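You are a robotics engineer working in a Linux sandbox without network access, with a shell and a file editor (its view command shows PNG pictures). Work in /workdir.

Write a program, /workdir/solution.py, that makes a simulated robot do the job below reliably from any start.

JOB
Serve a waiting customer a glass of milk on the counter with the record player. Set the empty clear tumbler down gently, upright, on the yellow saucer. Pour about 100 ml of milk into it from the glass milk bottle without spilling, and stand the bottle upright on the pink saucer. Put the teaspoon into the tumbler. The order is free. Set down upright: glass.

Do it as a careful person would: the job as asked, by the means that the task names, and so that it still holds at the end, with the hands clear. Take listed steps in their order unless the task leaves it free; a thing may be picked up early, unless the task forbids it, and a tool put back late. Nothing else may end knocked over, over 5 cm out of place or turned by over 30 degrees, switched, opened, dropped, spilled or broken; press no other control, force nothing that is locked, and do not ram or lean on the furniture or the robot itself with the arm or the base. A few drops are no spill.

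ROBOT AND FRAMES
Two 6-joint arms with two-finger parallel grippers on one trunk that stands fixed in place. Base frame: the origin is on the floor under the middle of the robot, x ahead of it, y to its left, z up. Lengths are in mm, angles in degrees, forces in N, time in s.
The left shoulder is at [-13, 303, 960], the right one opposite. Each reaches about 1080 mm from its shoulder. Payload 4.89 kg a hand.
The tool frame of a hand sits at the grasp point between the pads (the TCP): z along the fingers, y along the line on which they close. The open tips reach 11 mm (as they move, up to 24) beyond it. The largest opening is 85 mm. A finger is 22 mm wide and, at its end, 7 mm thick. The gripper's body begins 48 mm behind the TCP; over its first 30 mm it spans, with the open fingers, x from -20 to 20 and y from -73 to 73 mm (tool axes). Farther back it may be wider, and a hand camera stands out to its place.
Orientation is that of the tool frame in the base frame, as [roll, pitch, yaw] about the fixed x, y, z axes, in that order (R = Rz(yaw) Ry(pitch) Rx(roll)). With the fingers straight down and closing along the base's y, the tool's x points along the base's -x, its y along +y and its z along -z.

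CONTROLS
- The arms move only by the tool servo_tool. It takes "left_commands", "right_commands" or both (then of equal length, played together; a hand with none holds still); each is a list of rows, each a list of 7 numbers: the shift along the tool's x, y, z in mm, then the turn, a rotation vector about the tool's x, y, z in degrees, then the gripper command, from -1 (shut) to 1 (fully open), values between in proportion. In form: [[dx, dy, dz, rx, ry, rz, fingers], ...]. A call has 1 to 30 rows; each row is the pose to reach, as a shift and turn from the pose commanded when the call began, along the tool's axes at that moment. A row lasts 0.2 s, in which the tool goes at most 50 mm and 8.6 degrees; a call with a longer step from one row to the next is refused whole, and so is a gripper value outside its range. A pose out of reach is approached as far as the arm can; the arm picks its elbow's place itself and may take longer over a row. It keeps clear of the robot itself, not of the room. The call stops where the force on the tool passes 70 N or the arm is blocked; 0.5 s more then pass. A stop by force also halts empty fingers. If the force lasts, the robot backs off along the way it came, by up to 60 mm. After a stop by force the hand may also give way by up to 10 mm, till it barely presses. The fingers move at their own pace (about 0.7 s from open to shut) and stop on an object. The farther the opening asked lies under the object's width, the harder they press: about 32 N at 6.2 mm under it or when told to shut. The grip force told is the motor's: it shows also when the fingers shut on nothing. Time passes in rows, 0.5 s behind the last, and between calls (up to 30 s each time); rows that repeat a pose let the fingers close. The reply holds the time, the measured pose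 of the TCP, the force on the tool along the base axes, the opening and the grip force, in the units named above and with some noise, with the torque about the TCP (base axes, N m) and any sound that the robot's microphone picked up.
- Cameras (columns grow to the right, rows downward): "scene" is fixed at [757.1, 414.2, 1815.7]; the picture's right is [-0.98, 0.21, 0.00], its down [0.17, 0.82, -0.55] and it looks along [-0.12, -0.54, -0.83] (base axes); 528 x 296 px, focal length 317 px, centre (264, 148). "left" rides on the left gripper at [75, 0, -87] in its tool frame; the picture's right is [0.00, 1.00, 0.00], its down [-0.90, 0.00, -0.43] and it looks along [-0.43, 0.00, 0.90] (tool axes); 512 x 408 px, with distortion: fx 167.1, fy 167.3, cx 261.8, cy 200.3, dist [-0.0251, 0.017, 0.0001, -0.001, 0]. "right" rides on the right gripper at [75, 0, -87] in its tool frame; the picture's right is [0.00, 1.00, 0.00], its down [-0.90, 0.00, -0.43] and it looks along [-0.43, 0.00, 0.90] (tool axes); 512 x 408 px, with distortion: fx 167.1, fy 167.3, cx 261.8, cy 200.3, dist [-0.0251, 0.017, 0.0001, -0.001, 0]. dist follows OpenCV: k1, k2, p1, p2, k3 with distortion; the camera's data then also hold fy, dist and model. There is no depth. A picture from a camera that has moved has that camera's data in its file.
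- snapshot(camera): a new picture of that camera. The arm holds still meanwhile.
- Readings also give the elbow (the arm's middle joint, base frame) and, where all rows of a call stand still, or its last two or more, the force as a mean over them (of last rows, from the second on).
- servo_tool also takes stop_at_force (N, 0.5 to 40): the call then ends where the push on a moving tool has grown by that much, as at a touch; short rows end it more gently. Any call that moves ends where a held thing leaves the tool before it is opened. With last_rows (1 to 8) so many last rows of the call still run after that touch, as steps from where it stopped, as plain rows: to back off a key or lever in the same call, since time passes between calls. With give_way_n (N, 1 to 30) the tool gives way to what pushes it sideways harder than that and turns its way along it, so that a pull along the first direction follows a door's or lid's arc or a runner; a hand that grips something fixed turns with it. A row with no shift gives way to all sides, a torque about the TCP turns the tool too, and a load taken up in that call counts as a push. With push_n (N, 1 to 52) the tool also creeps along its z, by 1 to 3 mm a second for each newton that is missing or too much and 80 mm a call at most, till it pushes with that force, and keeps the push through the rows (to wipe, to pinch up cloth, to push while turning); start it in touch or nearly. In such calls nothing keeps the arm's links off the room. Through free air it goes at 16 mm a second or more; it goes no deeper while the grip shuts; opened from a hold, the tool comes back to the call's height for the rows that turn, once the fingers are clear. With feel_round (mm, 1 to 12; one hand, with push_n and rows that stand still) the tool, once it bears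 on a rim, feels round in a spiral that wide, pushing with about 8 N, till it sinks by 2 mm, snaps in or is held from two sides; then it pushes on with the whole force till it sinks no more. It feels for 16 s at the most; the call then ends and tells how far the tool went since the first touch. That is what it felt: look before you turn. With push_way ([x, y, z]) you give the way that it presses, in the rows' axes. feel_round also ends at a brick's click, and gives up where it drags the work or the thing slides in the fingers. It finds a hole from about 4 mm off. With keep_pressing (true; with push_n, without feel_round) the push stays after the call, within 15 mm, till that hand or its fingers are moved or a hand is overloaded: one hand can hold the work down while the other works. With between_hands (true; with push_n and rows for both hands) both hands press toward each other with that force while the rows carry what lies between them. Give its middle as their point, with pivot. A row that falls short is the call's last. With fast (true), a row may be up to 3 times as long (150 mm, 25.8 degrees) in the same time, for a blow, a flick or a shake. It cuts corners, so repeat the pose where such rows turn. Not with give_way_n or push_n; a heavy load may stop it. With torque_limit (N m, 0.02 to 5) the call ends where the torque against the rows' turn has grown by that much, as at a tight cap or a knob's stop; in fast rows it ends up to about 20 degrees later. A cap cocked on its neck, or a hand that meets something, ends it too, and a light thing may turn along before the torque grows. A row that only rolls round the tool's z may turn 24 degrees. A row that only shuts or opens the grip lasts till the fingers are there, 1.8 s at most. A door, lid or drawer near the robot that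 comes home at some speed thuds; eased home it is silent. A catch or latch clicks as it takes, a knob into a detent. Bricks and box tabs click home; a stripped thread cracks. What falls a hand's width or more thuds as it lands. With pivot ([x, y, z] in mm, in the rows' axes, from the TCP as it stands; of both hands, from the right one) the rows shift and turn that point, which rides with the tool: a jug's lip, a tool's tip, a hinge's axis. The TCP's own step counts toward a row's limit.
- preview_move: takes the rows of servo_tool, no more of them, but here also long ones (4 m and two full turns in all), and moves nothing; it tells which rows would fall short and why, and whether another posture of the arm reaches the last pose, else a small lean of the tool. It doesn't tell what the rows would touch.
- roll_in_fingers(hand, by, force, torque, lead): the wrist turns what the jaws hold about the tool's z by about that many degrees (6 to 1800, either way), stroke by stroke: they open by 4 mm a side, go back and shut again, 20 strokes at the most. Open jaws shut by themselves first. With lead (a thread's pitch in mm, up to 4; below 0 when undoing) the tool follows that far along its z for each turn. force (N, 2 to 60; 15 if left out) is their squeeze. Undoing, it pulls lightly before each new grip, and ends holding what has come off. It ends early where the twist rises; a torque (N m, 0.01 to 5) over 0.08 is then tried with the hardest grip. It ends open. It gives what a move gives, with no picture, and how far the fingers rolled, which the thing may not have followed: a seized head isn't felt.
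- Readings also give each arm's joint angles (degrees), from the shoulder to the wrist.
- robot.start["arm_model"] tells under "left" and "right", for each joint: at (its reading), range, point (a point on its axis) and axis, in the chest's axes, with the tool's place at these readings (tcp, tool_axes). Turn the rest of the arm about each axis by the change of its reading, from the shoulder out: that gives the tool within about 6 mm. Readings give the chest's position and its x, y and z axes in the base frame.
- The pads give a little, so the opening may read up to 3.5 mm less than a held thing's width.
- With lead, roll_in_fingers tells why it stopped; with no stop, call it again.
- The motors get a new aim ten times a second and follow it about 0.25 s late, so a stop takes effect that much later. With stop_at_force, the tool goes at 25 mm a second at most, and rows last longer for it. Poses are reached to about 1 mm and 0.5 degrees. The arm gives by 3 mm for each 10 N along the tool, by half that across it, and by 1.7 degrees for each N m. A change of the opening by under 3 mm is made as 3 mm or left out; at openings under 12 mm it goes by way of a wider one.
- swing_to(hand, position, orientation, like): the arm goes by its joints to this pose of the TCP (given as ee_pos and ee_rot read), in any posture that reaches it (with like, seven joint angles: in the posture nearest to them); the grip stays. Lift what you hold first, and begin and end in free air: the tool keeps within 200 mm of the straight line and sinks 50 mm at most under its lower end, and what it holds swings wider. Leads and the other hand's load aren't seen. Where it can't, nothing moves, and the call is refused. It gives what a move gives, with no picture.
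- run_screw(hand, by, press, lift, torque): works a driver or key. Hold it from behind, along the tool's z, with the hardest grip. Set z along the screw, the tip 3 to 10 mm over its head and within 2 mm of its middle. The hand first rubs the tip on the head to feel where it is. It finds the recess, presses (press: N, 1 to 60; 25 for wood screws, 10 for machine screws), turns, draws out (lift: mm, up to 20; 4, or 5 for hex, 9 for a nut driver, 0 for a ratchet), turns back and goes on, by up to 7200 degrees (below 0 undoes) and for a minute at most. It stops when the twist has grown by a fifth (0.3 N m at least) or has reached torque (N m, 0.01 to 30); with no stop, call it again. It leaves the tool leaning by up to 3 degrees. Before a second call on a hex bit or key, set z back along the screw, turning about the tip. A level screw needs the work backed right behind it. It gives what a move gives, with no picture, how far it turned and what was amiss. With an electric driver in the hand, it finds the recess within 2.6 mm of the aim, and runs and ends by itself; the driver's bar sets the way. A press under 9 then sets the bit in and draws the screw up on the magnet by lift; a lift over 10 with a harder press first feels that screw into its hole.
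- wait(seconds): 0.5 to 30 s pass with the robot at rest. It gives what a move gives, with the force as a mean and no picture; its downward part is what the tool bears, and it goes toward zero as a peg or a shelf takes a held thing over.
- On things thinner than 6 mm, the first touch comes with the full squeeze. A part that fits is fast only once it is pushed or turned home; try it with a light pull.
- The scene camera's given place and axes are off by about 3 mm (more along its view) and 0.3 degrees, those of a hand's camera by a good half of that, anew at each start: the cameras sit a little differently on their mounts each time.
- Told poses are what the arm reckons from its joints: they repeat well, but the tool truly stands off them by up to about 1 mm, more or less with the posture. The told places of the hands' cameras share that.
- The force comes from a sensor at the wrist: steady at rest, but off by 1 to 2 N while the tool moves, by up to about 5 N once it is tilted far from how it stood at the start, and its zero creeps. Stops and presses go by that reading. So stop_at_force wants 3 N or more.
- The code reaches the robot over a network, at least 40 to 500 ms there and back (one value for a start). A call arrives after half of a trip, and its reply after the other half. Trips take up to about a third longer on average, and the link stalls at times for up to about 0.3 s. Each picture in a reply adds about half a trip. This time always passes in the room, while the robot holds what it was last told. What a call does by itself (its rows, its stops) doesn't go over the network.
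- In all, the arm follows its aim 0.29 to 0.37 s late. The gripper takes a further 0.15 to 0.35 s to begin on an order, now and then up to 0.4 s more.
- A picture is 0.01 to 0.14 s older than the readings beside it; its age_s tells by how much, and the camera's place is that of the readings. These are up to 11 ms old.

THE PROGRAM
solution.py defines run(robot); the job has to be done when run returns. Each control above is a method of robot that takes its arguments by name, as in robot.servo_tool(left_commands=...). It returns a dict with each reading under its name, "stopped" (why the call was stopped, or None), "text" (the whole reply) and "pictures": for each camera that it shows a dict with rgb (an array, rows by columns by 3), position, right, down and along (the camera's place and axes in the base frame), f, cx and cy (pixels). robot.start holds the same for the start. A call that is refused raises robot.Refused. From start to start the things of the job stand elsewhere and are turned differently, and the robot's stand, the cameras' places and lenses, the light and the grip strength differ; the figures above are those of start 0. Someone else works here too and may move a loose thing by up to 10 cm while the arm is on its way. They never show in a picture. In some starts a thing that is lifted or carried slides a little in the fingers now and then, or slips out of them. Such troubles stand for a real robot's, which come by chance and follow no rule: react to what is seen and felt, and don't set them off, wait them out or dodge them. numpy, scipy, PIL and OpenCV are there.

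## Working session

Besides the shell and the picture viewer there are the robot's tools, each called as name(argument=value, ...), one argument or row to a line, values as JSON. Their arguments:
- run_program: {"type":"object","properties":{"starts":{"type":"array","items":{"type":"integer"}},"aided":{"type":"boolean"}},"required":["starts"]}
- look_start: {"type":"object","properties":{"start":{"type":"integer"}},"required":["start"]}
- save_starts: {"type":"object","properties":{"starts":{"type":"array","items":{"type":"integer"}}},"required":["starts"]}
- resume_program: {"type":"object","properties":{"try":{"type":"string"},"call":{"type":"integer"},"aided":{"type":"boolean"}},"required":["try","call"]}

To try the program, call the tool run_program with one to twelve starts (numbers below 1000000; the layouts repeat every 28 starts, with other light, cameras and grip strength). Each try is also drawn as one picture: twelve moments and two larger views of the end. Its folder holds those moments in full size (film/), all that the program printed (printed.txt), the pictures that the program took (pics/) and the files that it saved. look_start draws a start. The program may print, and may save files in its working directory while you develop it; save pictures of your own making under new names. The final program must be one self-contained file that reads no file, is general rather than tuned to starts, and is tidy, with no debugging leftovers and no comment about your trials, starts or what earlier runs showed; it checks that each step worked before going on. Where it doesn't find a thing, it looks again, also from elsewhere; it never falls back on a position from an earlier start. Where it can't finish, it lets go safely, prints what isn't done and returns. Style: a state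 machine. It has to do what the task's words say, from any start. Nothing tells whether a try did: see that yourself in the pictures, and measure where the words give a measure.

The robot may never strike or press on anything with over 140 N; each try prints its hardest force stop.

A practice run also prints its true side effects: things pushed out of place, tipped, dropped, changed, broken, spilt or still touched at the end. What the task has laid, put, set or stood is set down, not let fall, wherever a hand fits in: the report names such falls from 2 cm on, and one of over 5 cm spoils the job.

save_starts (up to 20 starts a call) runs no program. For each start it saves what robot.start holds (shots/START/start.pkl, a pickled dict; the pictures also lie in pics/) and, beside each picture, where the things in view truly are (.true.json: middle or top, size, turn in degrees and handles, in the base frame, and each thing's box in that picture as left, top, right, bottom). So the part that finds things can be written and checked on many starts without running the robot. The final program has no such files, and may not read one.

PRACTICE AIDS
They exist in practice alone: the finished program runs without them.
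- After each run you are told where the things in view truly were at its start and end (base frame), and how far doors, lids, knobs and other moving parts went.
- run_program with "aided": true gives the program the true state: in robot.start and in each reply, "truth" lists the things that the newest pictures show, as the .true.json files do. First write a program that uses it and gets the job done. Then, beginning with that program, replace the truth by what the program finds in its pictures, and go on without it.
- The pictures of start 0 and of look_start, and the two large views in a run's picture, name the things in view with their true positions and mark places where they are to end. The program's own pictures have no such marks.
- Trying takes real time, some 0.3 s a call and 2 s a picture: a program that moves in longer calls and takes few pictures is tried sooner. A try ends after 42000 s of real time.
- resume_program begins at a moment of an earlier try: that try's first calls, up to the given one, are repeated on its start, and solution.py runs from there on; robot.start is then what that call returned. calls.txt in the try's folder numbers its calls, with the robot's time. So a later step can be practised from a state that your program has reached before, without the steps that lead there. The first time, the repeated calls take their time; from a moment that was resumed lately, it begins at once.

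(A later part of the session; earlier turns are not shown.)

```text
    score yellow saucer 1.48  
    score pink saucer 1.21  
    score bottle 1.13  
    score glass 2.96  
    score spoon 0.79  
[471 369 746s]   counter [561.2  19.3   0. ] -0.12 yellow saucer [ 717. -153.  900.] err [-0.6 -4.5] | pink saucer [636.  79. 900.] err [-0.7 -3.9] | glass [ 719. -153.  905.] err [ 0.  -3.2] | bottle [639.  80. 907.] err [ 1.5 -2.8] | spoon [ 612. -347.  906.] err [ 1.5 -2.8]
[471 369 746s] TAKE_SPOON
    score spoon 1.04  
[477 374 764s]   again off 4.3 spoon [ 613. -348.  906.] err [ 2.5 -3.8]
    score spoon 1.09  
[480 376 766s]   again off 1.4 spoon [ 612. -347.  906.] err [ 1.5 -2.8]
  INHAND 485 777.9 spoon [46.   1.4 15.7] 0 8.7 ['take', 'take_spoon', 'state']
    score held spoon 0.23  REJECTED
[487 382 778s]   load spoon slide [45.  0.  0.] w 8.7 err [43.2 -1.4  2.1]
take_spoon: the spoon has slid in the fingers
[487 382 778s] RECOVER
[492 387 789s] SURVEY
    score yellow saucer 1.36  
    score pink saucer 1.23  
    score bottle 1.31  
    score glass 2.58  
    score spoon 0.76  
[508 398 802s]   counter [561.2  19.3   0. ] -0.12 yellow saucer [ 716. -149.  900.] err [-1.6 -1. ] | pink saucer [637.  80. 900.] err [ 0.4 -2.6] | glass [ 720. -152.  905.] err [ 0.8 -2. ] | bottle [638.  79. 907.] err [ 1.1 -4.1] | spoon [ 614. -349.  906.] err [ 2.5 -3.8]
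[508 398 802s] TAKE_SPOON
    score spoon 1.02  
[514 403 820s]   again off 1.4 spoon [ 613. -348.  906.] err [ 1.5 -2.8]
  INHAND 519 832.2 spoon [43.8  0.9 32.2] 0 9.2 ['take', 'take_spoon', 'state']
    score held spoon 0.23  REJECTED
[521 409 832s]   load spoon slide [45.  0.  0.] w 9.2 err [ 45.1  -0.9 -14.1]
take_spoon: the spoon has slid in the fingers
[521 409 832s] RECOVER
  INHAND 522 835.5 spoon [46.2  0.1 18.4] 0 9.2 ['feel_toward', 'put_back', 'recover', 'state']
Not done: the teaspoon isn't in the tumbler

start 17: the program ran to its end; ended at 736 s after 426 calls; force stops 0; side effects: none; picture: runs/012_start17/film.png
truly, at the start (base frame, mm): glass middle [836.0, -192.0, 945.0], turned 14.0 degrees; saucer middle [670.0, -95.0, 907.0], turned 89.0 degrees; milk bottle middle [991.0, -20.0, 987.0], turned -24.0 degrees; saucer middle [653.0, 109.0, 907.0], turned -33.0 degrees; teaspoon middle [615.0, -437.0, 907.0], turned 118.0 degrees
truly, at the end (base frame, mm): glass middle [671.0, -95.0, 950.0], turned 25.0 degrees; saucer middle [670.0, -95.0, 907.0], turned 89.0 degrees; milk bottle middle [653.0, 109.0, 994.0], turned -44.0 degrees; saucer middle [653.0, 109.0, 907.0], turned -33.0 degrees; teaspoon middle [665.0, -244.0, 908.0], turned -144.0 degrees; record player power switch middle [723.0, -365.0, 975.0], turned to -0.0 degrees (shut 0.0, open 50.0); wine tap middle [885.0, 70.0, 1242.0], turned to 0.0 degrees (shut 0.0, open 55.0); record platter middle [880.0, -510.0, 970.0], turned to -0.0 degrees (shut 0.0, open 360.0); record player middle [875.0, -550.0, 942.0], turned -90.0 degrees
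truly, parts that move: record player power switch turns from 0 (shut) to 50 (open) degrees: -0 at the start, -0 to -0 on the way, -0 at the end; record platter turns from 0 (shut) to 360 (open) degrees: -0 at the start, -0 to -0 on the way, -0 at the end; record speed dial turns from 0 (shut) to 90 (open) degrees: 0 at the start, 0 to 0 on the way, 0 at the end; wine tap turns from 0 (shut) to 55 (open) degrees: 0 at the start, 0 to 0 on the way, 0 at the end; ribbon print button slides from 0 (shut) to 3 (open) mm: -0 at the start, -0 to -0 on the way, -0 at the end; wrapping fifth column first drawer slides from 0 (shut) to 408 (open) mm: 0 at the start, 0 to 0 on the way, 0 at the end; ribbon printer power switch turns from 0 (shut) to 50 (open) degrees: -0 at the start, -0 to -0 on the way, -0 at the end; tag pad button slides from 0 (shut) to 3 (open) mm: -0 at the start, -0 to -0 on the way, -0 at the end
00.] err [-1.6 -1.4] | pink saucer [652. 109. 900.] err [-1.   0.4] | glass [670. -96. 905.] err [-1.2 -0.8] | bottle [655. 110. 907.] err [2.  1.5] | spoon [ 665. -244.  906.] err [-0.8  0.6]
[449 350 600s] TAKE_SPOON
    score spoon 1.2  
[455 355 616s]   again off 5.5 spoon [ 668. -243.  906.] err [2.2 1.6]
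    score spoon 1.21  
[458 357 617s]   again off 1.4 spoon [ 667. -244.  906.] err [1.2 0.6]
  INHAND 463 627.9 spoon [45.8 -0.3 16.3] 0 9.0 ['take', 'take_spoon', 'state']
    score held spoon 0.47  
[465 363 628s]   load spoon slide [ 10.1   0.2 -10.6] w 9.0 err [ 4.   0.3 11.8]
take_spoon: the spoon has slid in the fingers
[465 363 628s] RECOVER
[470 368 638s] SURVEY
    score yellow saucer 1.18  
    score pink saucer 1.15  
    score bottle 1.19  
    score glass 2.18  
    score spoon 0.92  
[486 379 649s]   counter [560.1  71.9   0. ] -0.16 yellow saucer [667. -96. 900.] err [-2.9 -0.9] | pink saucer [651. 109. 900.] err [-2.  -0.1] | glass [670. -96. 905.] err [-0.9 -1. ] | bottle [653. 106. 907.] err [-0.5 -3.4] | spoon [ 665. -244.  906.] err [-0.8  0.6]
[486 379 649s] TAKE_SPOON
    score spoon 1.2  
[492 384 664s]   again off 4.2 spoon [ 664. -245.  906.] err [-1.8 -0.4]
    score spoon 1.22  
[495 386 666s]   again off 1.4 spoon [ 665. -244.  906.] err [-0.8  0.6]
  INHAND 500 676.4 spoon [43.8 -0.6 16.1] 0 9.0 ['take', 'take_spoon', 'state']
    score held spoon 0.46  
[502 392 676s]   load spoon slide [  6.1   0.  -11.6] w 9.0 err [ 1.7  0.6 11.4]
take_spoon: the spoon has slid in the fingers
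[502 392 676s] RECOVER
[507 397 687s] SURVEY
    score yellow saucer 1.05  
    score pink saucer 1.15  
    score bottle 1.3  
    score glass 1.76  
    score spoon 0.93  
[523 408 697s]   counter [560.1  71.9   0. ] -0.16 yellow saucer [668. -96. 900.] err [-1.6 -1.4] | pink saucer [652. 109. 900.] err [-1.   0.2] | glass [672. -95. 905.] err [ 0.6 -0.2] | bottle [655. 110. 907.] err [2.  0.9] | spoon [ 663. -246.  906.] err [-1.8 -1.3]
[523 408 697s] TAKE_SPOON
    score spoon 1.21  
[529 413 712s]   again off 5.1 spoon [ 666. -243.  906.] err [1.2 1.6]
    score spoon 1.22  
[532 415 714s]   again off 1.4 spoon [ 665. -244.  906.] err [0.2 0.6]
  INHAND 537 724.8 spoon [44.8 -0.6 16.1] 0 9.0 ['take', 'take_spoon', 'state']
    score held spoon 0.51  
[539 421 725s]   load spoon slide [  9.5   0.  -11.7] w 9.0 err [ 4.5  0.6 12.3]
take_spoon: the spoon has slid in the fingers
[539 421 725s] RECOVER
Not done: the teaspoon isn't in the tumbler

start 19: the program ran to its end; ended at 225 s after 119 calls; force stops 0; side effects: none; picture: runs/012_start19/film.png
truly, at the start (base frame, mm): glass middle [887.0, -192.0, 945.0], turned 3.0 degrees; saucer middle [709.0, -48.0, 907.0], turned -101.0 degrees; milk bottle middle [1003.0, -107.0, 987.0], turned -165.0 degrees; saucer middle [720.0, 111.0, 907.0], turned -78.0 degrees; teaspoon middle [736.0, -224.0, 907.0], turned 87.0 degrees
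truly, at the end (base frame, mm): glass middle [707.0, -50.0, 950.0], turned 19.0 degrees; saucer middle [709.0, -48.0, 907.0], turned -101.0 degrees; milk bottle middle [720.0, 111.0, 994.0], turned -144.0 degrees; saucer middle [720.0, 111.0, 907.0], turned -78.0 degrees; teaspoon middle [719.0, -45.0, 972.0], turned -162.0 degrees; wine tap middle [935.0, 70.0, 1242.0], turned to 0.0 degrees (shut 0.0, open 55.0); record player power switch middle [773.0, -365.0, 975.0], turned to -0.0 degrees (shut 0.0, open 50.0)
truly, parts that move: record player power switch turns from 0 (shut) to 50 (open) degrees: -0 at the start, -0 to -0 on the way, -0 at the end; record platter turns from 0 (shut) to 360 (open) degrees: -0 at the start, -0 to -0 on the way, -0 at the end; record speed dial turns from 0 (shut) to 90 (open) degrees: 0 at the start, 0 to 0 on the way, 0 at the end; wine tap turns from 0 (shut) to 55 (open) degrees: 0 at the start, 0 to 0 on the way, 0 at the end; ribbon print button slides from 0 (shut) to 3 (open) mm: -0 at the start, -0 to -0 on the way, -0 at the end; wrapping fifth column first drawer slides from 0 (shut) to 408 (open) mm: 0 at the start, 0 to 0 on the way, 0 at the end; ribbon printer power switch turns from 0 (shut) to 50 (open) degrees: -0 at the start, -0 to -0 on the way, -0 at the end; tag pad button slides from 0 (shut) to 3 (open) mm: -0 at the start, -0 to -0 on the way, -0 at the end
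  -0.9] w 78.8 err [ 0.9  0.8 -0.5]
      gauge reckoned 64 total 328 best 328 0.71
    score held bottle 1.2  
[90 67 118s]   load bottle slide [-1.1 -0.8 -0.1] w 78.8 err [ 0.5  1.5 -0. ]
      gauge reckoned 74 total 327 best 327 0.80
    score held bottle 1.33  
[93 69 120s]   load bottle slide [-2.3 -0.4 -0.3] w 78.8 err [1.6 1.4 0. ]
      gauge reckoned 86 total 327 best 327 0.84
    score held bottle 1.23  
[96 71 123s]   load bottle slide [-1.5 -0.5 -1.1] w 78.8 err [0.8 1.5 0.1]
      gauge reckoned 94 total 324 best 324 0.82
    score held bottle 1.31  
[99 73 125s]   load bottle slide [-2.  -0.9 -0.2] w 78.8 err [ 1.5  1.7 -0.5]
      gauge reckoned 103 total 327 best 327 0.82
    score held bottle 1.34  
[102 75 127s]   load bottle slide [-2.1 -0.5 -0.2] w 78.8 err [ 1.6  1.6 -0.3]
    score held bottle 1.34  
[109 81 145s]   load bottle slide [-2.3  0.4  0. ] w 78.8 err [1.3 0.2 1. ]
    score milk in glass 0.55  
[109 81 145s]   level milk 103.0 -> 105.5 full 333.54878251785385 kept 224.0
[109 81 145s] PLACE_BOTTLE
    score held bottle 1.25  
[114 85 152s]   load bottle slide [-1.4 -0.1  0.3] w 78.8 err [ 2.2 -0.6  0.6]
    score pink saucer 0.92 0.62 
[114 85 152s]   again off 4.5 pink saucer [720. 110. 900.] err [ 0.2 -1.4]
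  INHAND 118 163.7 bottle [-0.8 -1.2  3.9] 0.8 85.3 ['set_opening', 'put_down', 'put_on', 'place_bottle', 'state']
    score pink saucer 1.1 0.62 
[123 93 166s]   again off 0.4 pink saucer [720. 110. 900.] err [ 0.4 -1.4]
    score bottle 1.44 0.62 
[123 93 166s]   again off 4.2 bottle [719. 110. 907.] err [-1.4 -1.1]
[123 93 166s] TAKE_SPOON
    score spoon 1.33  
[131 100 185s]   again off 5.4 spoon [ 736. -226.  906.] err [ 0.2 -2. ]
    score spoon 1.28  
[134 102 186s]   again off 1.4 spoon [ 737. -225.  906.] err [ 1.2 -1. ]
  INHAND 139 196.9 spoon [45.1 -0.2 18.6] 0 9.2 ['take', 'take_spoon', 'state']
    score held spoon 0.66  
[141 108 197s]   load spoon slide [-0.9 -0.1  3.1] w 9.2 err [-0.9  0.2 -1.6]
[142 109 202s] PLACE_SPOON
    score held spoon 0.63  
[145 111 206s]   load spoon slide [-1.3 -0.1  1.9] w 8.8 err [-3.2  0.4  0.5]
    score glass 1.15 0.62 
[145 111 206s]   again off 2.3 glass [708. -48. 905.] err [0.8 1.8]
  INHAND 147 216.4 spoon [45.2  0.2 10.6] 0 8.8 ['feel_toward', 'place_spoon', 'state']
  INHAND 148 217.9 spoon [46.7 -0.3 15.6] 0 29.6 ['set_opening', 'place_spoon', 'state']
[149 115 220s] CHECK_SPOON
    score spoon in glass 0.45  
[151 116 220s] FINISH
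Served, with 106 ml of milk.

start 20: the program ran to its end; ended at 227 s after 121 calls; force stops 0; side effects: none; picture: runs/012_start20/film.png
truly, at the start (base frame, mm): glass middle [763.0, -671.0, 945.0], turned -144.0 degrees; saucer middle [702.0, -390.0, 907.0], turned 8.0 degrees; milk bottle middle [910.0, -500.0, 987.0], turned 92.0 degrees; saucer middle [810.0, -126.0, 907.0], turned 143.0 degrees; teaspoon middle [539.0, -326.0, 907.0], turned -92.0 degrees; record player power switch middle [466.0, -557.0, 975.0], turned to -0.0 degrees (shut 0.0, open 50.0); record platter middle [474.0, -771.0, 970.0], turned to -0.0 degrees (shut 0.0, open 360.0); silk scarf middle [81.0, -737.0, 1204.0], its own corners [[13.0, -700.0, 1122.0], [113.0, -798.0, 1120.0], [145.0, -777.0, 1057.0], [45.0, -679.0, 1055.0]], 15% lying open; record player middle [442.0, -795.0, 942.0], turned -135.0 degrees; record speed dial middle [232.0, -741.0, 936.0], turned to 0.0 degrees (shut 0.0, open 90.0); tone arm middle [343.0, -925.0, 1001.0], turned to 0.0 degrees (shut 0.0, open 41.0); tone arm cue lever middle [322.0, -951.0, 999.0], turned to 0.1 degrees (shut 0.0, open 60.0)
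truly, at the end (base frame, mm): glass middle [701.0, -392.0, 950.0], turned -121.0 degrees; saucer middle [702.0, -390.0, 907.0], turned 8.0 degrees; milk bottle middle [812.0, -125.0, 994.0], turned 73.0 degrees; saucer middle [811.0, -126.0, 907.0], turned 143.0 degrees; teaspoon middle [714.0, -396.0, 972.0], turned 163.0 degrees; wine tap middle [888.0, -364.0, 1242.0], turned to 0.0 degrees (shut 0.0, open 55.0)
truly, parts that move: record player power switch turns from 0 (shut) to 50 (open) degrees: -0 at the start, -0 to -0 on the way, -0 at the end; record platter turns from 0 (shut) to 360 (open) degrees: -0 at the start, -0 to -0 on the way, -0 at the end; record speed dial turns from 0 (shut) to 90 (open) degrees: 0 at the start, 0 to 0 on the way, 0 at the end; tone arm turns from 0 (shut) to 41 (open) degrees: 0 at the start, 0 to 0 on the way, 0 at the end; tone arm cue lever turns from 0 (shut) to 60 (open) degrees: 0.1 at the start, 0.1 to 0.1 on the way, 0.1 at the end; wine tap turns from 0 (shut) to 55 (open) degrees: 0 at the start, 0 to 0 on the way, 0 at the end; ribbon print button slides from 0 (shut) to 3 (open) mm: -0 at the start, -0 to -0 on the way, -0 at the end; ribbon printer power switch turns from 0 (shut) to 50 (open) degrees: -0 at the start, -0 to -0 on the way, -0 at the end
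0.51
    score held bottle 1.62  
[93 69 120s]   load bottle slide [ 0.2  1.1 -0.7] w 79.2 err [ 0.7 -0.2 -1.2]
      gauge reckoned 81 total 321 best 308 0.53
    score held bottle 1.66  
[96 71 122s]   load bottle slide [ 0.2  1.9 -0.1] w 79.2 err [0.7 0.1 0.1]
      gauge reckoned 76 total 305 best 305 0.70
    score held bottle 1.46  
[99 73 124s]   load bottle slide [ 0.5  0.6 -0.8] w 79.2 err [ 0.2  0.2 -1.1]
      gauge reckoned 87 total 305 best 305 0.68
    score held bottle 1.53  
[102 75 127s]   load bottle slide [ 0.9  0.6 -0.9] w 79.2 err [-0.6 -0.6 -1.1]
      gauge reckoned 97 total 304 best 304 0.83
    score held bottle 1.45  
[105 77 129s]   load bottle slide [-0.3  1.9 -0.1] w 79.2 err [ 0.9 -0.6 -0. ]
      gauge reckoned 102 total 306 best 306 0.89
    score held bottle 1.45  
[108 79 131s]   load bottle slide [-0.2  2.   0. ] w 79.2 err [ 1.   0.5 -0. ]
    score held bottle 1.13  
[115 85 149s]   load bottle slide [-0.4  0.5  0.9] w 79.2 err [-0.  -0.8 -1.1]
    score milk in glass 0.4  
[115 85 149s]   level milk 102.0 -> 106.2 full 321.39965467779956 kept 204.0
[115 85 149s] PLACE_BOTTLE
    score held bottle 1.18  
[120 89 156s]   load bottle slide [ 0.4  0.5 -0.7] w 79.2 err [-0.4 -0.2 -1.3]
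    score pink saucer 0.96 0.62 
[120 89 156s]   again off 4.3 pink saucer [ 814. -126.  900.] err [ 3.5 -0.4]
  INHAND 124 167.9 bottle [-1.2 -2.1  3.4] 2.8 85.0 ['set_opening', 'put_down', 'put_on', 'place_bottle', 'state']
    score pink saucer 1.37 0.62 
[129 97 170s]   again off 3.5 pink saucer [ 812. -126.  900.] err [ 1.2 -0.1]
    score bottle 1.39 0.62 
[129 97 170s]   again off 3.4 bottle [ 812. -126.  907.] err [ 0.3 -0.8]
[129 97 170s] TAKE_SPOON
    score spoon 1.18  
[137 104 189s]   again off 3.2 spoon [ 539. -326.  906.] err [-0.   0.5]
  INHAND 142 199.7 spoon [45.6  0.1 16.7] 0 9.4 ['take', 'take_spoon', 'state']
    score held spoon 0.63  
[144 110 200s]   load spoon slide [-0.9 -0.1  0.7] w 9.4 err [-2.1 -0.1  0.9]
[145 111 205s] PLACE_SPOON
    score held spoon 0.54  
[148 113 208s]   load spoon slide [ 0.6 -0.1  0. ] w 9.4 err [0.2 0.1 0.4]
    score glass 0.91 0.62 
[148 113 208s]   again off 0.7 glass [ 701. -392.  905.] err [-0.4  0.3]
  INHAND 150 218.4 spoon [44.2 -0.9 13. ] 0 9.0 ['feel_toward', 'place_spoon', 'state']
  INHAND 151 219.8 spoon [45.5  0.4 20.9] 0 30.0 ['set_opening', 'place_spoon', 'state']
[152 117 222s] CHECK_SPOON
    score spoon in glass 0.37  
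[154 118 222s] FINISH
Served, with 106 ml of milk.

start 21: the program ran to its end; ended at 229 s after 118 calls; force stops 0; side effects: none; picture: runs/012_start21/film.png
truly, at the start (base frame, mm): glass middle [793.0, -338.0, 945.0], turned -178.0 degrees; saucer middle [836.0, -145.0, 907.0], turned -75.0 degrees; milk bottle middle [1084.0, -295.0, 987.0], turned 79.0 degrees; saucer middle [626.0, 124.0, 907.0], turned -102.0 degrees; teaspoon middle [618.0, -188.0, 907.0], turned -56.0 degrees; record player power switch middle [723.0, -415.0, 975.0], turned to -0.0 degrees (shut 0.0, open 50.0)
truly, at the end (base frame, mm): glass middle [835.0, -144.0, 950.0], turned -169.0 degrees; saucer middle [836.0, -145.0, 907.0], turned -75.0 degrees; milk bottle middle [626.0, 124.0, 994.0], turned 110.0 degrees; saucer middle [626.0, 124.0, 907.0], turned -103.0 degrees; teaspoon middle [848.0, -142.0, 972.0], turned -172.0 degrees; wine tap middle [885.0, 20.0, 1242.0], turned to 0.0 degrees (shut 0.0, open 55.0)
truly, parts that move: record player power switch turns from 0 (shut) to 50 (open) degrees: -0 at the start, -0 to -0 on the way, -0 at the end; record platter turns from 0 (shut) to 360 (open) degrees: -0 at the start, -0 to -0 on the way, -0 at the end; record speed dial turns from 0 (shut) to 90 (open) degrees: 0 at the start, 0 to 0 on the way, 0 at the end; wine tap turns from 0 (shut) to 55 (open) degrees: 0 at the start, 0 to 0 on the way, 0 at the end; ribbon print button slides from 0 (shut) to 3 (open) mm: -0 at the start, -0 to -0 on the way, -0 at the end; wrapping fifth column first drawer slides from 0 (shut) to 408 (open) mm: 0 at the start, 0 to 0 on the way, 0 at the end; tone arm turns from 0 (shut) to 41 (open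) degrees: 0 at the start, 0 to 0 on the way, 0 at the end; ribbon printer power switch turns from 0 (shut) to 50 (open) degrees: -0 at the start, -0 to -0 on the way, -0 at the end
e 1.5  
[85 64 116s]   load bottle slide [-0.2  0.  -0.2] w 77.6 err [0.4 0.5 0.1]
      gauge reckoned 48 total 340 best 340 0.55
    score held bottle 1.55  
[88 66 118s]   load bottle slide [ 0.3  0.4 -0.4] w 77.6 err [-0.2  0.   1. ]
      gauge reckoned 61 total 342 best 342 0.72
    score held bottle 1.43  
[91 68 121s]   load bottle slide [ 0.2 -0.2  0. ] w 77.6 err [-0.2  0.   0.5]
      gauge reckoned 72 total 341 best 341 0.88
    score held bottle 1.52  
[94 70 124s]   load bottle slide [ 0.3  0.1 -0.6] w 77.6 err [-0.2 -0.4  0.5]
      gauge reckoned 84 total 342 best 342 0.98
    score held bottle 1.6  
[97 72 126s]   load bottle slide [ 0.8  0.  -0.4] w 77.6 err [-0.8 -0.5  0.6]
      gauge reckoned 95 total 342 best 342 1.13
    score held bottle 1.41  
[100 74 128s]   load bottle slide [ 0.2 -0.4 -0.1] w 77.6 err [-0.3  0.5  0.1]
      gauge reckoned 103 total 345 best 345 1.06
    score held bottle 1.35  
[103 76 131s]   load bottle slide [ 0.2  1.6 -0.9] w 77.6 err [-0.1  0.7  2.3]
    score held bottle 1.68  
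[110 82 148s]   load bottle slide [-0.4  0.8 -0.2] w 77.6 err [0.9 0.5 1.5]
    score milk in glass 0.56  
[110 82 148s]   level milk 103.0 -> 104.0 full 339.0711133542422 kept 242.0
[110 82 148s] PLACE_BOTTLE
    score held bottle 1.22  
[115 86 155s]   load bottle slide [ 0.2  0.  -0.9] w 77.6 err [-0.7  0.4  0.6]
    score pink saucer 0.8 0.62 
[115 86 155s]   again off 2.3 pink saucer [625. 124. 900.] err [-0.9  0.1]
    score pink saucer 1.25 0.62 
[124 94 169s]   again off 0.6 pink saucer [625. 124. 900.] err [-0.8 -0.1]
    score bottle 1.44 0.62 
[124 94 169s]   again off 3.5 bottle [625. 123. 907.] err [-0.9 -1.3]
[124 94 169s] TAKE_SPOON
    score spoon 1.2  
[132 101 189s]   again off 1.4 spoon [ 617. -186.  906.] err [-0.8  1.6]
  INHAND 137 199.8 spoon [46.1  0.6 16.7] 0 9.2 ['take', 'take_spoon', 'state']
    score held spoon 0.67  
[139 107 200s]   load spoon slide [ 0.6 -0.1  0.8] w 9.2 err [-0.8 -0.6  0.6]
[140 108 206s] PLACE_SPOON
    score held spoon 0.57  
[143 110 210s]   load spoon slide [-1.3 -0.2  1.7] w 9.2 err [-2.7 -0.6 -0.8]
    score glass 1.31 0.62 
[143 110 210s]   again off 0.8 glass [ 834. -144.  905.] err [-0.5 -0.3]
  INHAND 145 219.9 spoon [46.5  1.4 13.4] 0 8.8 ['feel_toward', 'place_spoon', 'state']
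  INHAND 146 221.3 spoon [53.   0.6 20. ] 0 29.6 ['set_opening', 'place_spoon', 'state']
[147 114 223s] CHECK_SPOON
    score spoon in glass 0.4  
[149 115 223s] FINISH
Served, with 104 ml of milk.

start 23: the program ran to its end; ended at 235 s after 117 calls; force stops 0; side effects: none; picture: runs/012_start23/film.png
truly, at the start (base frame, mm): glass middle [793.0, -165.0, 945.0], turned 77.0 degrees; saucer middle [613.0, -28.0, 907.0], turned -84.0 degrees; milk bottle middle [968.0, -37.0, 987.0], turned -175.0 degrees; saucer middle [644.0, 147.0, 907.0], turned -111.0 degrees; teaspoon middle [619.0, -239.0, 907.0], turned -69.0 degrees; record player power switch middle [723.0, -315.0, 975.0], turned to -0.0 degrees (shut 0.0, open 50.0); silk scarf middle [578.0, -714.0, 1204.0], its own corners [[504.0, -736.0, 1122.0], [644.0, -735.0, 1120.0], [652.0, -697.0, 1057.0], [512.0, -698.0, 1055.0]], 15% lying open
truly, at the end (base frame, mm): glass middle [614.0, -28.0, 950.0], turned 93.0 degrees; saucer middle [613.0, -28.0, 907.0], turned -83.0 degrees; milk bottle middle [645.0, 148.0, 994.0], turned -159.0 degrees; saucer middle [644.0, 147.0, 907.0], turned -111.0 degrees; teaspoon middle [627.0, -24.0, 972.0], turned -160.0 degrees; wine tap middle [885.0, 120.0, 1242.0], turned to 0.0 degrees (shut 0.0, open 55.0)
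truly, parts that move: record player power switch turns from 0 (shut) to 50 (open) degrees: -0 at the start, -0 to -0 on the way, -0 at the end; record platter turns from 0 (shut) to 360 (open) degrees: -0 at the start, -0 to -0 on the way, -0 at the end; record speed dial turns from 0 (shut) to 90 (open) degrees: 0 at the start, 0 to 0 on the way, 0 at the end; wine tap turns from 0 (shut) to 55 (open) degrees: 0 at the start, 0 to 0 on the way, 0 at the end; ribbon print button slides from 0 (shut) to 3 (open) mm: -0 at the start, -0 to -0 on the way, -0 at the end; wrapping fifth column first drawer slides from 0 (shut) to 408 (open) mm: 0 at the start, 0 to 0 on the way, 0 at the end; ribbon printer power switch turns from 0 (shut) to 50 (open) degrees: -0 at the start, -0 to -0 on the way, -0 at the end
tal 350 best 349 0.51
    score held bottle 1.27  
[87 65 120s]   load bottle slide [-0.9  0.5  0.7] w 79.2 err [ 0.9 -0.  -1.1]
      gauge reckoned 69 total 350 best 350 0.49
    score held bottle 1.28  
[90 67 122s]   load bottle slide [-0.1  0.4 -0.7] w 79.2 err [-0.4  0.1 -0.6]
      gauge reckoned 80 total 349 best 349 0.71
    score held bottle 1.13  
[93 69 125s]   load bottle slide [-0.6  0.5 -0.5] w 79.2 err [ 0.7 -0.1 -0. ]
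      gauge reckoned 82 total 340 best 340 0.64
    score held bottle 1.16  
[96 71 127s]   load bottle slide [-0.2  0.6 -0.4] w 79.2 err [ 0.7  0.3 -1. ]
      gauge reckoned 92 total 339 best 339 0.77
    score held bottle 1.08  
[99 73 130s]   load bottle slide [ 0.8  0.  -0.1] w 79.2 err [-1.   0.6 -0.8]
      gauge reckoned 101 total 340 best 340 0.93
    score held bottle 1.2  
[102 75 132s]   load bottle slide [-0.7  0.4 -0.1] w 79.2 err [ 0.4  0.7 -0.6]
    score held bottle 1.3  
[109 81 150s]   load bottle slide [-0.1  1.5  0.2] w 79.2 err [ 0.7 -0.6  0.2]
    score milk in glass 0.51  
[109 81 150s]   level milk 101.0 -> 104.9 full 350.11577502701874 kept 239.0
[109 81 150s] PLACE_BOTTLE
    score held bottle 1.18  
[114 85 158s]   load bottle slide [ 0.7  0.6 -0.9] w 79.2 err [-1.3 -0.2 -1.3]
    score pink saucer 0.88 0.62 
[114 85 158s]   again off 3.8 pink saucer [647. 149. 900.] err [3.2 2.4]
  INHAND 118 170.7 bottle [-2.2 -0.2  0.9] 2.7 85.1 ['set_opening', 'put_down', 'put_on', 'place_bottle', 'state']
    score pink saucer 1.18 0.62 
[123 93 173s]   again off 2.4 pink saucer [647. 149. 900.] err [2.6 1.6]
    score bottle 1.17 0.62 
[123 93 173s]   again off 1.5 bottle [647. 149. 907.] err [1.7 1. ]
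[123 93 173s] TAKE_SPOON
    score spoon 1.17  
[131 100 194s]   again off 1.4 spoon [ 618. -238.  906.] err [-0.6  0.6]
  INHAND 136 205.2 spoon [44.7  1.4 16.8] 0 9.2 ['take', 'take_spoon', 'state']
    score held spoon 0.62  
[138 106 205s]   load spoon slide [-0.4  0.   0.3] w 9.2 err [-1.2 -1.4  1.2]
[139 107 211s] PLACE_SPOON
    score held spoon 0.57  
[142 109 215s]   load spoon slide [-2.  -0.1  0.7] w 9.2 err [-2.6 -0.1 -0.1]
    score glass 1.16 0.62 
[142 109 215s]   again off 2.0 glass [615. -26. 905.] err [1.5 1.7]
  INHAND 144 225.2 spoon [44.4  0.6 13.3] 0 8.9 ['feel_toward', 'place_spoon', 'state']
  INHAND 145 226.7 spoon [50.9 -2.5 20. ] 0 29.6 ['set_opening', 'place_spoon', 'state']
[146 113 229s] CHECK_SPOON
    score spoon in glass 0.42  
[148 114 229s] FINISH
Served, with 105 ml of milk.

start 24: the program ran to its end; ended at 765 s after 415 calls; force stops 0; side effects: none; picture: runs/012_start24/film.png
truly, at the start (base frame, mm): glass middle [730.0, -227.0, 945.0], turned 62.0 degrees; saucer middle [640.0, -92.0, 907.0], turned -174.0 degrees; milk bottle middle [957.0, -135.0, 987.0], turned -21.0 degrees; saucer middle [625.0, 99.0, 907.0], turned -89.0 degrees; teaspoon middle [633.0, -370.0, 907.0], turned -80.0 degrees
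truly, at the end (base frame, mm): glass middle [642.0, -91.0, 950.0], turned 73.0 degrees; saucer middle [640.0, -92.0, 907.0], turned -174.0 degrees; milk bottle middle [626.0, 99.0, 994.0], turned 6.0 degrees; saucer middle [625.0, 99.0, 907.0], turned -89.0 degrees; teaspoon middle [631.0, -288.0, 907.0], turned -12.0 degrees; record player power switch middle [723.0, -415.0, 975.0], turned to -0.0 degrees (shut 0.0, open 50.0); wine tap middle [885.0, 20.0, 1242.0], turned to 0.0 degrees (shut 0.0, open 55.0)
truly, parts that move: record player power switch turns from 0 (shut) to 50 (open) degrees: -0 at the start, -0 to -0 on the way, -0 at the end; record platter turns from 0 (shut) to 360 (open) degrees: -0 at the start, -0 to -0 on the way, -0 at the end; record speed dial turns from 0 (shut) to 90 (open) degrees: 0 at the start, 0 to 0 on the way, 0 at the end; wine tap turns from 0 (shut) to 55 (open) degrees: 0 at the start, 0 to 0 on the way, 0 at the end; ribbon print button slides from 0 (shut) to 3 (open) mm: -0 at the start, -0 to -0 on the way, -0 at the end; ribbon printer power switch turns from 0 (shut) to 50 (open) degrees: -0 at the start, -0 to -0 on the way, -0 at the end; tag pad button slides from 0 (shut) to 3 (open) mm: -0 at the start, -0 to -0 on the way, -0 at the end; wrapping fifth column first drawer slides from 0 (shut) to 408 (open) mm: 0 at the start, 0 to 0 on the way, 0 at the end
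opening', 'take', 'take_spoon', 'state']
  INHAND 450 644.8 spoon [43.9 -1.8 17.6] 0 3.3 ['take', 'take_spoon', 'state']
    score held spoon 0.26  REJECTED
[452 355 645s]   load spoon slide [45.  0.  0.] w 3.3 err [44.6  1.8  4.2]
take_spoon: the spoon has slid in the fingers
[452 355 645s] RECOVER
  MOVED 454 648.6 spoon [ 631. -289.  911.] [ 634. -277.  907.] 13 [590.5, -273.2, 928.3] ['set_opening', 'withdraw', 'recover', 'state']
[457 360 658s] SURVEY
    score yellow saucer 1.31  
    score pink saucer 1.28  
    score bottle 1.08  
    score glass 1.8  
    score spoon 0.88  
[473 371 668s]   counter [559.3  22.5   0. ] 0.02 yellow saucer [639. -92. 900.] err [-0.7 -0.2] | pink saucer [627.  98. 900.] err [ 2.5 -0.9] | glass [642. -91. 905.] err [-0.1  0.1] | bottle [622. 103. 907.] err [-3.5  3.8] | spoon [ 635. -275.  906.] err [1.4 1.6]
[473 371 668s] TAKE_SPOON
    score spoon 1.24  
[479 376 687s]   again off 3.2 spoon [ 636. -278.  906.] err [ 2.4 -1.4]
  INHAND 484 697.3 spoon [42.3  2.6 18.9] 0 2.2 ['take', 'take_spoon', 'state']
    score held spoon 0.25  REJECTED
[486 382 697s]   load spoon slide [45.  0.  0.] w 2.2 err [47.1 -2.6 -1. ]
take_spoon: the spoon has slid in the fingers
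[486 382 697s] RECOVER
  MOVED 488 701.1 spoon [ 632. -281.  912.] [ 627. -296.  907.] 18 [590.5, -272.2, 931.9] ['set_opening', 'withdraw', 'recover', 'state']
[492 388 712s] SURVEY
    score yellow saucer 1.26  
    score pink saucer 1.43  
    score bottle 1.18  
    score glass 2.0  
    score spoon 0.88  
[508 399 722s]   counter [559.3  22.5   0. ] 0.02 yellow saucer [638. -91. 900.] err [-2.2  1.1] | pink saucer [627.  99. 900.] err [1.7 0.1] | glass [641. -91. 905.] err [-1.3 -0.4] | bottle [623. 104. 907.] err [-2.8  4.6] | spoon [ 629. -297.  906.] err [ 2.4 -1.4]
[508 399 722s] TAKE_SPOON
    score spoon 1.19  
[514 404 741s]   again off 3.2 spoon [ 626. -296.  906.] err [-0.6 -0.4]
  MOVED 518 749.7 spoon [ 627. -296.  907.] [ 627. -295.  910.] 91 [587.4, -276.4, 925.1] ['set_opening', 'take', 'take_spoon', 'state']
  INHAND 519 751.4 spoon [44.2 -2.2 14.9] 0 3.3 ['take', 'take_spoon', 'state']
    score held spoon 0.29  REJECTED
[521 410 751s]   load spoon slide [45.  0.  0.] w 3.3 err [44.7  2.2  3.6]
take_spoon: the spoon has slid in the fingers
[521 410 751s] RECOVER
  MOVED 523 755.3 spoon [ 627. -296.  911.] [ 631. -288.  907.] 18 [587.8, -277.0, 926.4] ['set_opening', 'withdraw', 'recover', 'state']
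Not done: the teaspoon isn't in the tumbler

start 25: the program ran to its end; ended at 215 s after 118 calls; force stops 0; side effects: none; picture: runs/012_start25/film.png
truly, at the start (base frame, mm): glass middle [765.0, -236.0, 945.0], turned -81.0 degrees; saucer middle [695.0, -32.0, 907.0], turned -13.0 degrees; milk bottle middle [1000.0, -107.0, 987.0], turned 48.0 degrees; saucer middle [647.0, 136.0, 907.0], turned 79.0 degrees; teaspoon middle [615.0, -265.0, 907.0], turned -76.0 degrees
truly, at the end (base frame, mm): glass middle [695.0, -35.0, 950.0], turned -128.0 degrees; saucer middle [695.0, -32.0, 907.0], turned -13.0 degrees; milk bottle middle [647.0, 136.0, 994.0], turned 73.0 degrees; saucer middle [647.0, 136.0, 907.0], turned 79.0 degrees; teaspoon middle [707.0, -30.0, 972.0], turned -157.0 degrees; wine tap middle [885.0, 70.0, 1242.0], turned to 0.0 degrees (shut 0.0, open 55.0); record player power switch middle [723.0, -365.0, 975.0], turned to -0.0 degrees (shut 0.0, open 50.0)
truly, parts that move: record player power switch turns from 0 (shut) to 50 (open) degrees: -0 at the start, -0 to -0 on the way, -0 at the end; record platter turns from 0 (shut) to 360 (open) degrees: -0 at the start, -0 to -0 on the way, -0 at the end; record speed dial turns from 0 (shut) to 90 (open) degrees: 0 at the start, 0 to 0 on the way, 0 at the end; wine tap turns from 0 (shut) to 55 (open) degrees: 0 at the start, 0 to 0 on the way, 0 at the end; ribbon print button slides from 0 (shut) to 3 (open) mm: -0 at the start, -0 to -0 on the way, -0 at the end; tone arm turns from 0 (shut) to 41 (open) degrees: 0 at the start, 0 to 0 on the way, 0 at the end; wrapping fifth column first drawer slides from 0 (shut) to 408 (open) mm: 0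 at the start, 0 to 0 on the way, 0 at the end; tone arm lift slides from 0 (shut) to 6 (open) mm: 0 at the start, 0 to 0 on the way, 0 at the end
ottle 1.26  
[85 64 109s]   load bottle slide [-0.6 -0.1  1.2] w 79.2 err [-0.7  0.6 -0.1]
      gauge reckoned 47 total 339 best 349 0.50
    score held bottle 1.28  
[88 66 111s]   load bottle slide [-0.5 -0.1  1.3] w 79.2 err [-0.4  0.8 -0.8]
      gauge reckoned 58 total 339 best 347 0.47
    score held bottle 1.27  
[91 68 113s]   load bottle slide [-1.7  0.2  0.1] w 79.2 err [ 0.1  0.9 -0.1]
      gauge reckoned 66 total 335 best 335 0.60
    score held bottle 1.28  
[94 70 116s]   load bottle slide [-1.3 -0.2  0.4] w 79.2 err [ 0.1  0.9 -0.8]
      gauge reckoned 78 total 336 best 336 0.68
    score held bottle 1.37  
[97 72 118s]   load bottle slide [-1.5  0.   0.2] w 79.2 err [ 0.2  0.9 -0.4]
      gauge reckoned 88 total 335 best 335 0.83
    score held bottle 1.36  
[100 74 120s]   load bottle slide [-1.8  0.2  0.1] w 79.2 err [0.8 0.4 0.4]
      gauge reckoned 99 total 335 best 335 0.92
    score held bottle 1.38  
[103 76 122s]   load bottle slide [-2.  0.  0.] w 79.2 err [ 0.6  0.4 -0.5]
    score held bottle 1.51  
[110 82 139s]   load bottle slide [-1.6  0.2  0.2] w 79.2 err [ 1.4  0.7 -0.2]
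    score milk in glass 0.51  
[110 82 139s]   level milk 99.2 -> 100.9 full 339.0711133542422 kept 235.8
[110 82 139s] PLACE_BOTTLE
    score held bottle 1.33  
[115 86 146s]   load bottle slide [-1.3  0.5  0.1] w 79.2 err [ 1.6  0.9 -0. ]
    score pink saucer 0.77 0.62 
[115 86 146s]   again off 4.7 pink saucer [647. 137. 900.] err [0.2 0.6]
    score pink saucer 1.06 0.62 
[124 94 159s]   again off 2.2 pink saucer [646. 136. 900.] err [-0.5  0.1]
    score bottle 1.23 0.62 
[124 94 159s]   again off 3.0 bottle [648. 137. 907.] err [1.1 1.4]
[124 94 159s] TAKE_SPOON
    score spoon 1.26  
[132 101 177s]   again off 1.4 spoon [ 614. -265.  906.] err [-1.2 -0.4]
  INHAND 137 187.5 spoon [44.2 -0.6 17.8] 0 9.2 ['take', 'take_spoon', 'state']
    score held spoon 0.61  
[139 107 188s]   load spoon slide [-0.3 -0.1  1.7] w 9.2 err [-0.2  0.6 -0.5]
[140 108 193s] PLACE_SPOON
    score held spoon 0.59  
[143 110 196s]   load spoon slide [-2.  -0.2  1.4] w 9.2 err [-2.5 -0.9 -0. ]
    score glass 1.08 0.62 
[143 110 196s]   again off 0.7 glass [695. -34. 905.] err [-0.3  0.6]
  INHAND 145 206.6 spoon [44.1  0.5 11.1] 0 8.9 ['feel_toward', 'place_spoon', 'state']
  INHAND 146 208.0 spoon [45.1  0.5 17.1] 0 29.6 ['set_opening', 'place_spoon', 'state']
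[147 114 210s] CHECK_SPOON
    score spoon in glass 0.51  
[149 115 210s] FINISH
Served, with 101 ml of milk.

start 26: the program ran to its end; ended at 211 s after 119 calls; force stops 0; side effects: none; picture: runs/012_start26/film.png
truly, at the start (base frame, mm): glass middle [923.0, -102.0, 945.0], turned 89.0 degrees; saucer middle [705.0, -113.0, 907.0], turned -144.0 degrees; milk bottle middle [1030.0, -131.0, 987.0], turned 7.0 degrees; saucer middle [709.0, 96.0, 907.0], turned 118.0 degrees; teaspoon middle [665.0, -326.0, 907.0], turned 174.0 degrees
truly, at the end (base frame, mm): glass middle [705.0, -115.0, 950.0], turned 93.0 degrees; saucer middle [705.0, -113.0, 907.0], turned -144.0 degrees; milk bottle middle [709.0, 96.0, 994.0], turned 28.0 degrees; saucer middle [709.0, 96.0, 907.0], turned 119.0 degrees; teaspoon middle [718.0, -110.0, 972.0], turned -167.0 degrees; record player power switch middle [773.0, -415.0, 975.0], turned to -0.0 degrees (shut 0.0, open 50.0); wine tap middle [935.0, 20.0, 1242.0], turned to 0.0 degrees (shut 0.0, open 55.0)
truly, parts that move: record player power switch turns from 0 (shut) to 50 (open) degrees: -0 at the start, -0 to -0 on the way, -0 at the end; record platter turns from 0 (shut) to 360 (open) degrees: -0 at the start, -0 to -0 on the way, -0 at the end; record speed dial turns from 0 (shut) to 90 (open) degrees: 0 at the start, 0 to 0 on the way, 0 at the end; wine tap turns from 0 (shut) to 55 (open) degrees: 0 at the start, 0 to 0 on the way, 0 at the end; ribbon print button slides from 0 (shut) to 3 (open) mm: -0 at the start, -0 to -0 on the way, -0 at the end; ribbon printer power switch turns from 0 (shut) to 50 (open) degrees: -0 at the start, -0 to -0 on the way, -0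 at the end; tag pad button slides from 0 (shut) to 3 (open) mm: -0 at the start, -0 to -0 on the way, -0 at the end; wrapping fifth column first drawer slides from 0 (shut) to 408 (open) mm: 0 at the start, 0 to 0 on the way, 0 at the end
tal 342 best 342 0.58
    score held bottle 1.37  
[90 67 111s]   load bottle slide [-0.6 -1.6  0.4] w 77.9 err [ 0.1  0.3 -1.3]
      gauge reckoned 75 total 342 best 342 0.57
    score held bottle 1.33  
[93 69 114s]   load bottle slide [-0.4 -0.5  0.6] w 77.9 err [-0.1  0.6  0.5]
      gauge reckoned 86 total 342 best 342 0.60
    score held bottle 1.27  
[96 71 116s]   load bottle slide [-0.3 -0.2  0.9] w 77.9 err [0.4 0.3 0.4]
      gauge reckoned 86 total 331 best 331 0.73
    score held bottle 1.34  
[99 73 118s]   load bottle slide [-0.2 -0.4  0.7] w 77.9 err [ 0.1  0.4 -0. ]
      gauge reckoned 98 total 332 best 332 0.86
    score held bottle 1.19  
[102 75 121s]   load bottle slide [-0.7 -1.6  0.3] w 77.9 err [ 0.5  1.  -1.3]
      gauge reckoned 102 total 334 best 334 0.92
    score held bottle 1.17  
[105 77 123s]   load bottle slide [-0.7 -1.6  0.3] w 77.9 err [ 0.5  1.  -1.3]
    score held bottle 1.41  
[112 83 139s]   load bottle slide [-1.1 -0.2  0.2] w 77.9 err [ 1.5 -0.1 -0.1]
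    score milk in glass 0.54  
[112 83 139s]   level milk 102.0 -> 106.2 full 347.90684269246344 kept 232.0
[112 83 139s] PLACE_BOTTLE
    score held bottle 1.25  
[117 87 147s]   load bottle slide [-1.   0.   0.4] w 77.9 err [ 1.1 -0.2  0.7]
    score pink saucer 0.57 0.62 
[117 87 147s]   again off 5.0 pink saucer [713.  94. 900.] err [ 3.5 -1.8]
  INHAND 121 158.4 bottle [-2.2 -2.9  2.2] 0.6 85.3 ['set_opening', 'put_down', 'put_on', 'place_bottle', 'state']
    score pink saucer 0.84 0.62 
[126 95 160s]   again off 3.5 pink saucer [711.  95. 900.] err [ 2.4 -1. ]
    score bottle 1.06 0.62 
[126 95 160s]   again off 1.1 bottle [712.  95. 907.] err [ 3.4 -1.3]
[126 95 160s] TAKE_SPOON
    score spoon 1.08  
[134 102 176s]   again off 3.2 spoon [ 671. -326.  906.] err [6.  0.2]
  INHAND 139 185.9 spoon [49.3  0.3 18.1] 0 9.2 ['take', 'take_spoon', 'state']
    score held spoon 0.4  
[141 108 186s]   load spoon slide [3.4 0.  0.4] w 9.2 err [-2.   0.7  0.6]
[142 109 189s] PLACE_SPOON
    score held spoon 0.65  
[145 111 192s]   load spoon slide [3.7 0.  1.2] w 9.2 err [-2.3 -0.1 -0.2]
    score glass 1.33 0.62 
[145 111 192s]   again off 1.1 glass [ 706. -114.  905.] err [0.6 1.1]
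  INHAND 147 202.1 spoon [49.2  0.1 11.5] 0 8.8 ['feel_toward', 'place_spoon', 'state']
  INHAND 148 203.4 spoon [49.9  0.4 18.4] 0 29.6 ['set_opening', 'place_spoon', 'state']
[149 115 205s] CHECK_SPOON
    score spoon in glass 0.35  
[151 116 205s] FINISH
Served, with 106 ml of milk.

start 27: the program ran to its end; ended at 250 s after 115 calls; force stops 0; side effects: none; picture: runs/012_start27/film.png
truly, at the start (base frame, mm): glass middle [877.0, -183.0, 945.0], turned -137.0 degrees; saucer middle [730.0, -1.0, 907.0], turned -96.0 degrees; milk bottle middle [1018.0, -100.0, 987.0], turned -168.0 degrees; saucer middle [668.0, 180.0, 907.0], turned 94.0 degrees; teaspoon middle [639.0, -294.0, 907.0], turned -92.0 degrees; wine tap middle [935.0, 70.0, 1242.0], turned to 0.0 degrees (shut 0.0, open 55.0)
truly, at the end (base frame, mm): glass middle [730.0, -2.0, 950.0], turned -121.0 degrees; saucer middle [730.0, -1.0, 907.0], turned -95.0 degrees; milk bottle middle [668.0, 180.0, 994.0], turned -142.0 degrees; saucer middle [668.0, 180.0, 907.0], turned 94.0 degrees; teaspoon middle [742.0, 3.0, 972.0], turned -159.0 degrees; wine tap middle [935.0, 70.0, 1242.0], turned to 0.0 degrees (shut 0.0, open 55.0); record player power switch middle [773.0, -365.0, 975.0], turned to -0.0 degrees (shut 0.0, open 50.0)
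truly, parts that move: wine tap turns from 0 (shut) to 55 (open) degrees: 0 at the start, 0 to 0 on the way, 0 at the end; record player power switch turns from 0 (shut) to 50 (open) degrees: -0 at the start, -0 to -0 on the way, -0 at the end; record platter turns from 0 (shut) to 360 (open) degrees: -0 at the start, -0 to -0 on the way, -0 at the end; record speed dial turns from 0 (shut) to 90 (open) degrees: 0 at the start, 0 to 0 on the way, 0 at the end; ribbon print button slides from 0 (shut) to 3 (open) mm: -0 at the start, -0 to -0 on the way, -0 at the end; tag pad button slides from 0 (shut) to 3 (open) mm: -0 at the start, -0 to -0 on the way, -0 at the end; ribbon printer power switch turns from 0 (shut) to 50 (open) degrees: -0 at the start, -0 to -0 on the way, -0 at the end; wrapping fifth column first drawer slides from 0 (shut) to 408 (open) mm: 0 at the start, 0 to 0 on the way, 0 at the end
d bottle 1.32  
[81 61 125s]   load bottle slide [-0.2  0.2  0.4] w 78.4 err [-0.3 -0.5 -0.8]
      gauge reckoned 47 total 275 best 277 0.40
    score held bottle 1.39  
[84 63 128s]   load bottle slide [-0.6  0.1  0.4] w 78.4 err [ 0.1 -0.5 -0.7]
      gauge reckoned 58 total 275 best 277 0.54
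    score held bottle 1.37  
[87 65 131s]   load bottle slide [-0.4  0.   0.2] w 78.4 err [-0.  -0.5 -0.8]
      gauge reckoned 73 total 280 best 280 0.62
    score held bottle 1.25  
[90 67 134s]   load bottle slide [-0.9 -0.6  0.1] w 78.4 err [ 0.9 -0.2 -1.4]
      gauge reckoned 78 total 274 best 274 0.74
    score held bottle 1.28  
[93 69 137s]   load bottle slide [-0.9 -1.4  0. ] w 78.4 err [ 0.4  0.  -2.4]
      gauge reckoned 88 total 273 best 273 0.83
    score held bottle 1.23  
[96 71 140s]   load bottle slide [-0.9 -0.8 -0.4] w 78.4 err [ 0.5  0.  -1.5]
      gauge reckoned 99 total 274 best 274 0.95
    score held bottle 1.3  
[99 73 143s]   load bottle slide [0.  0.1 0.5] w 78.4 err [-0.1 -0.1 -0.8]
    score held bottle 1.54  
[106 79 162s]   load bottle slide [-0.7  0.8  0.2] w 78.4 err [ 0.2 -0.7 -0.1]
    score milk in glass 0.54  
[106 79 162s]   level milk 99.4 -> 100.6 full 275.01207565213775 kept 174.6
[106 79 162s] PLACE_BOTTLE
    score held bottle 1.32  
[111 83 170s]   load bottle slide [-0.9  0.1  0.1] w 78.4 err [ 0.2 -0.6 -0.9]
    score pink saucer 0.75 0.62 
[111 83 170s]   again off 2.4 pink saucer [668. 180. 900.] err [-0.1  0.1]
    score pink saucer 1.2 0.62 
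[120 91 185s]   again off 1.2 pink saucer [668. 180. 900.] err [-0.5 -0.1]
    score bottle 1.5 0.62 
[120 91 185s]   again off 2.0 bottle [669. 180. 907.] err [0.7 0. ]
[120 91 185s] TAKE_SPOON
    score spoon 1.3  
[128 98 207s]   again off 3.2 spoon [ 640. -296.  906.] err [ 1.5 -1.7]
  INHAND 133 218.5 spoon [42.1  0.1 16.7] 0 8.8 ['take', 'take_spoon', 'state']
    score held spoon 0.47  
[135 104 218s]   load spoon slide [-4.1  0.   3.1] w 8.8 err [-1.1 -0.1 -0.8]
[136 105 224s] PLACE_SPOON
    score held spoon 0.56  
[139 107 228s]   load spoon slide [-3.4  0.   0.3] w 8.8 err [-1.   0.1  0.4]
    score glass 1.23 0.62 
[139 107 228s]   again off 1.3 glass [729.  -3. 905.] err [-1. -1.]
  INHAND 141 238.9 spoon [41.7  0.5 13.4] 0 8.8 ['feel_toward', 'place_spoon', 'state']
  INHAND 142 240.7 spoon [47.2  0.7 23. ] 0 29.6 ['set_opening', 'place_spoon', 'state']
[143 111 243s] CHECK_SPOON
    score spoon in glass 0.53  
[145 112 243s] FINISH
Served, with 101 ml of milk.
```

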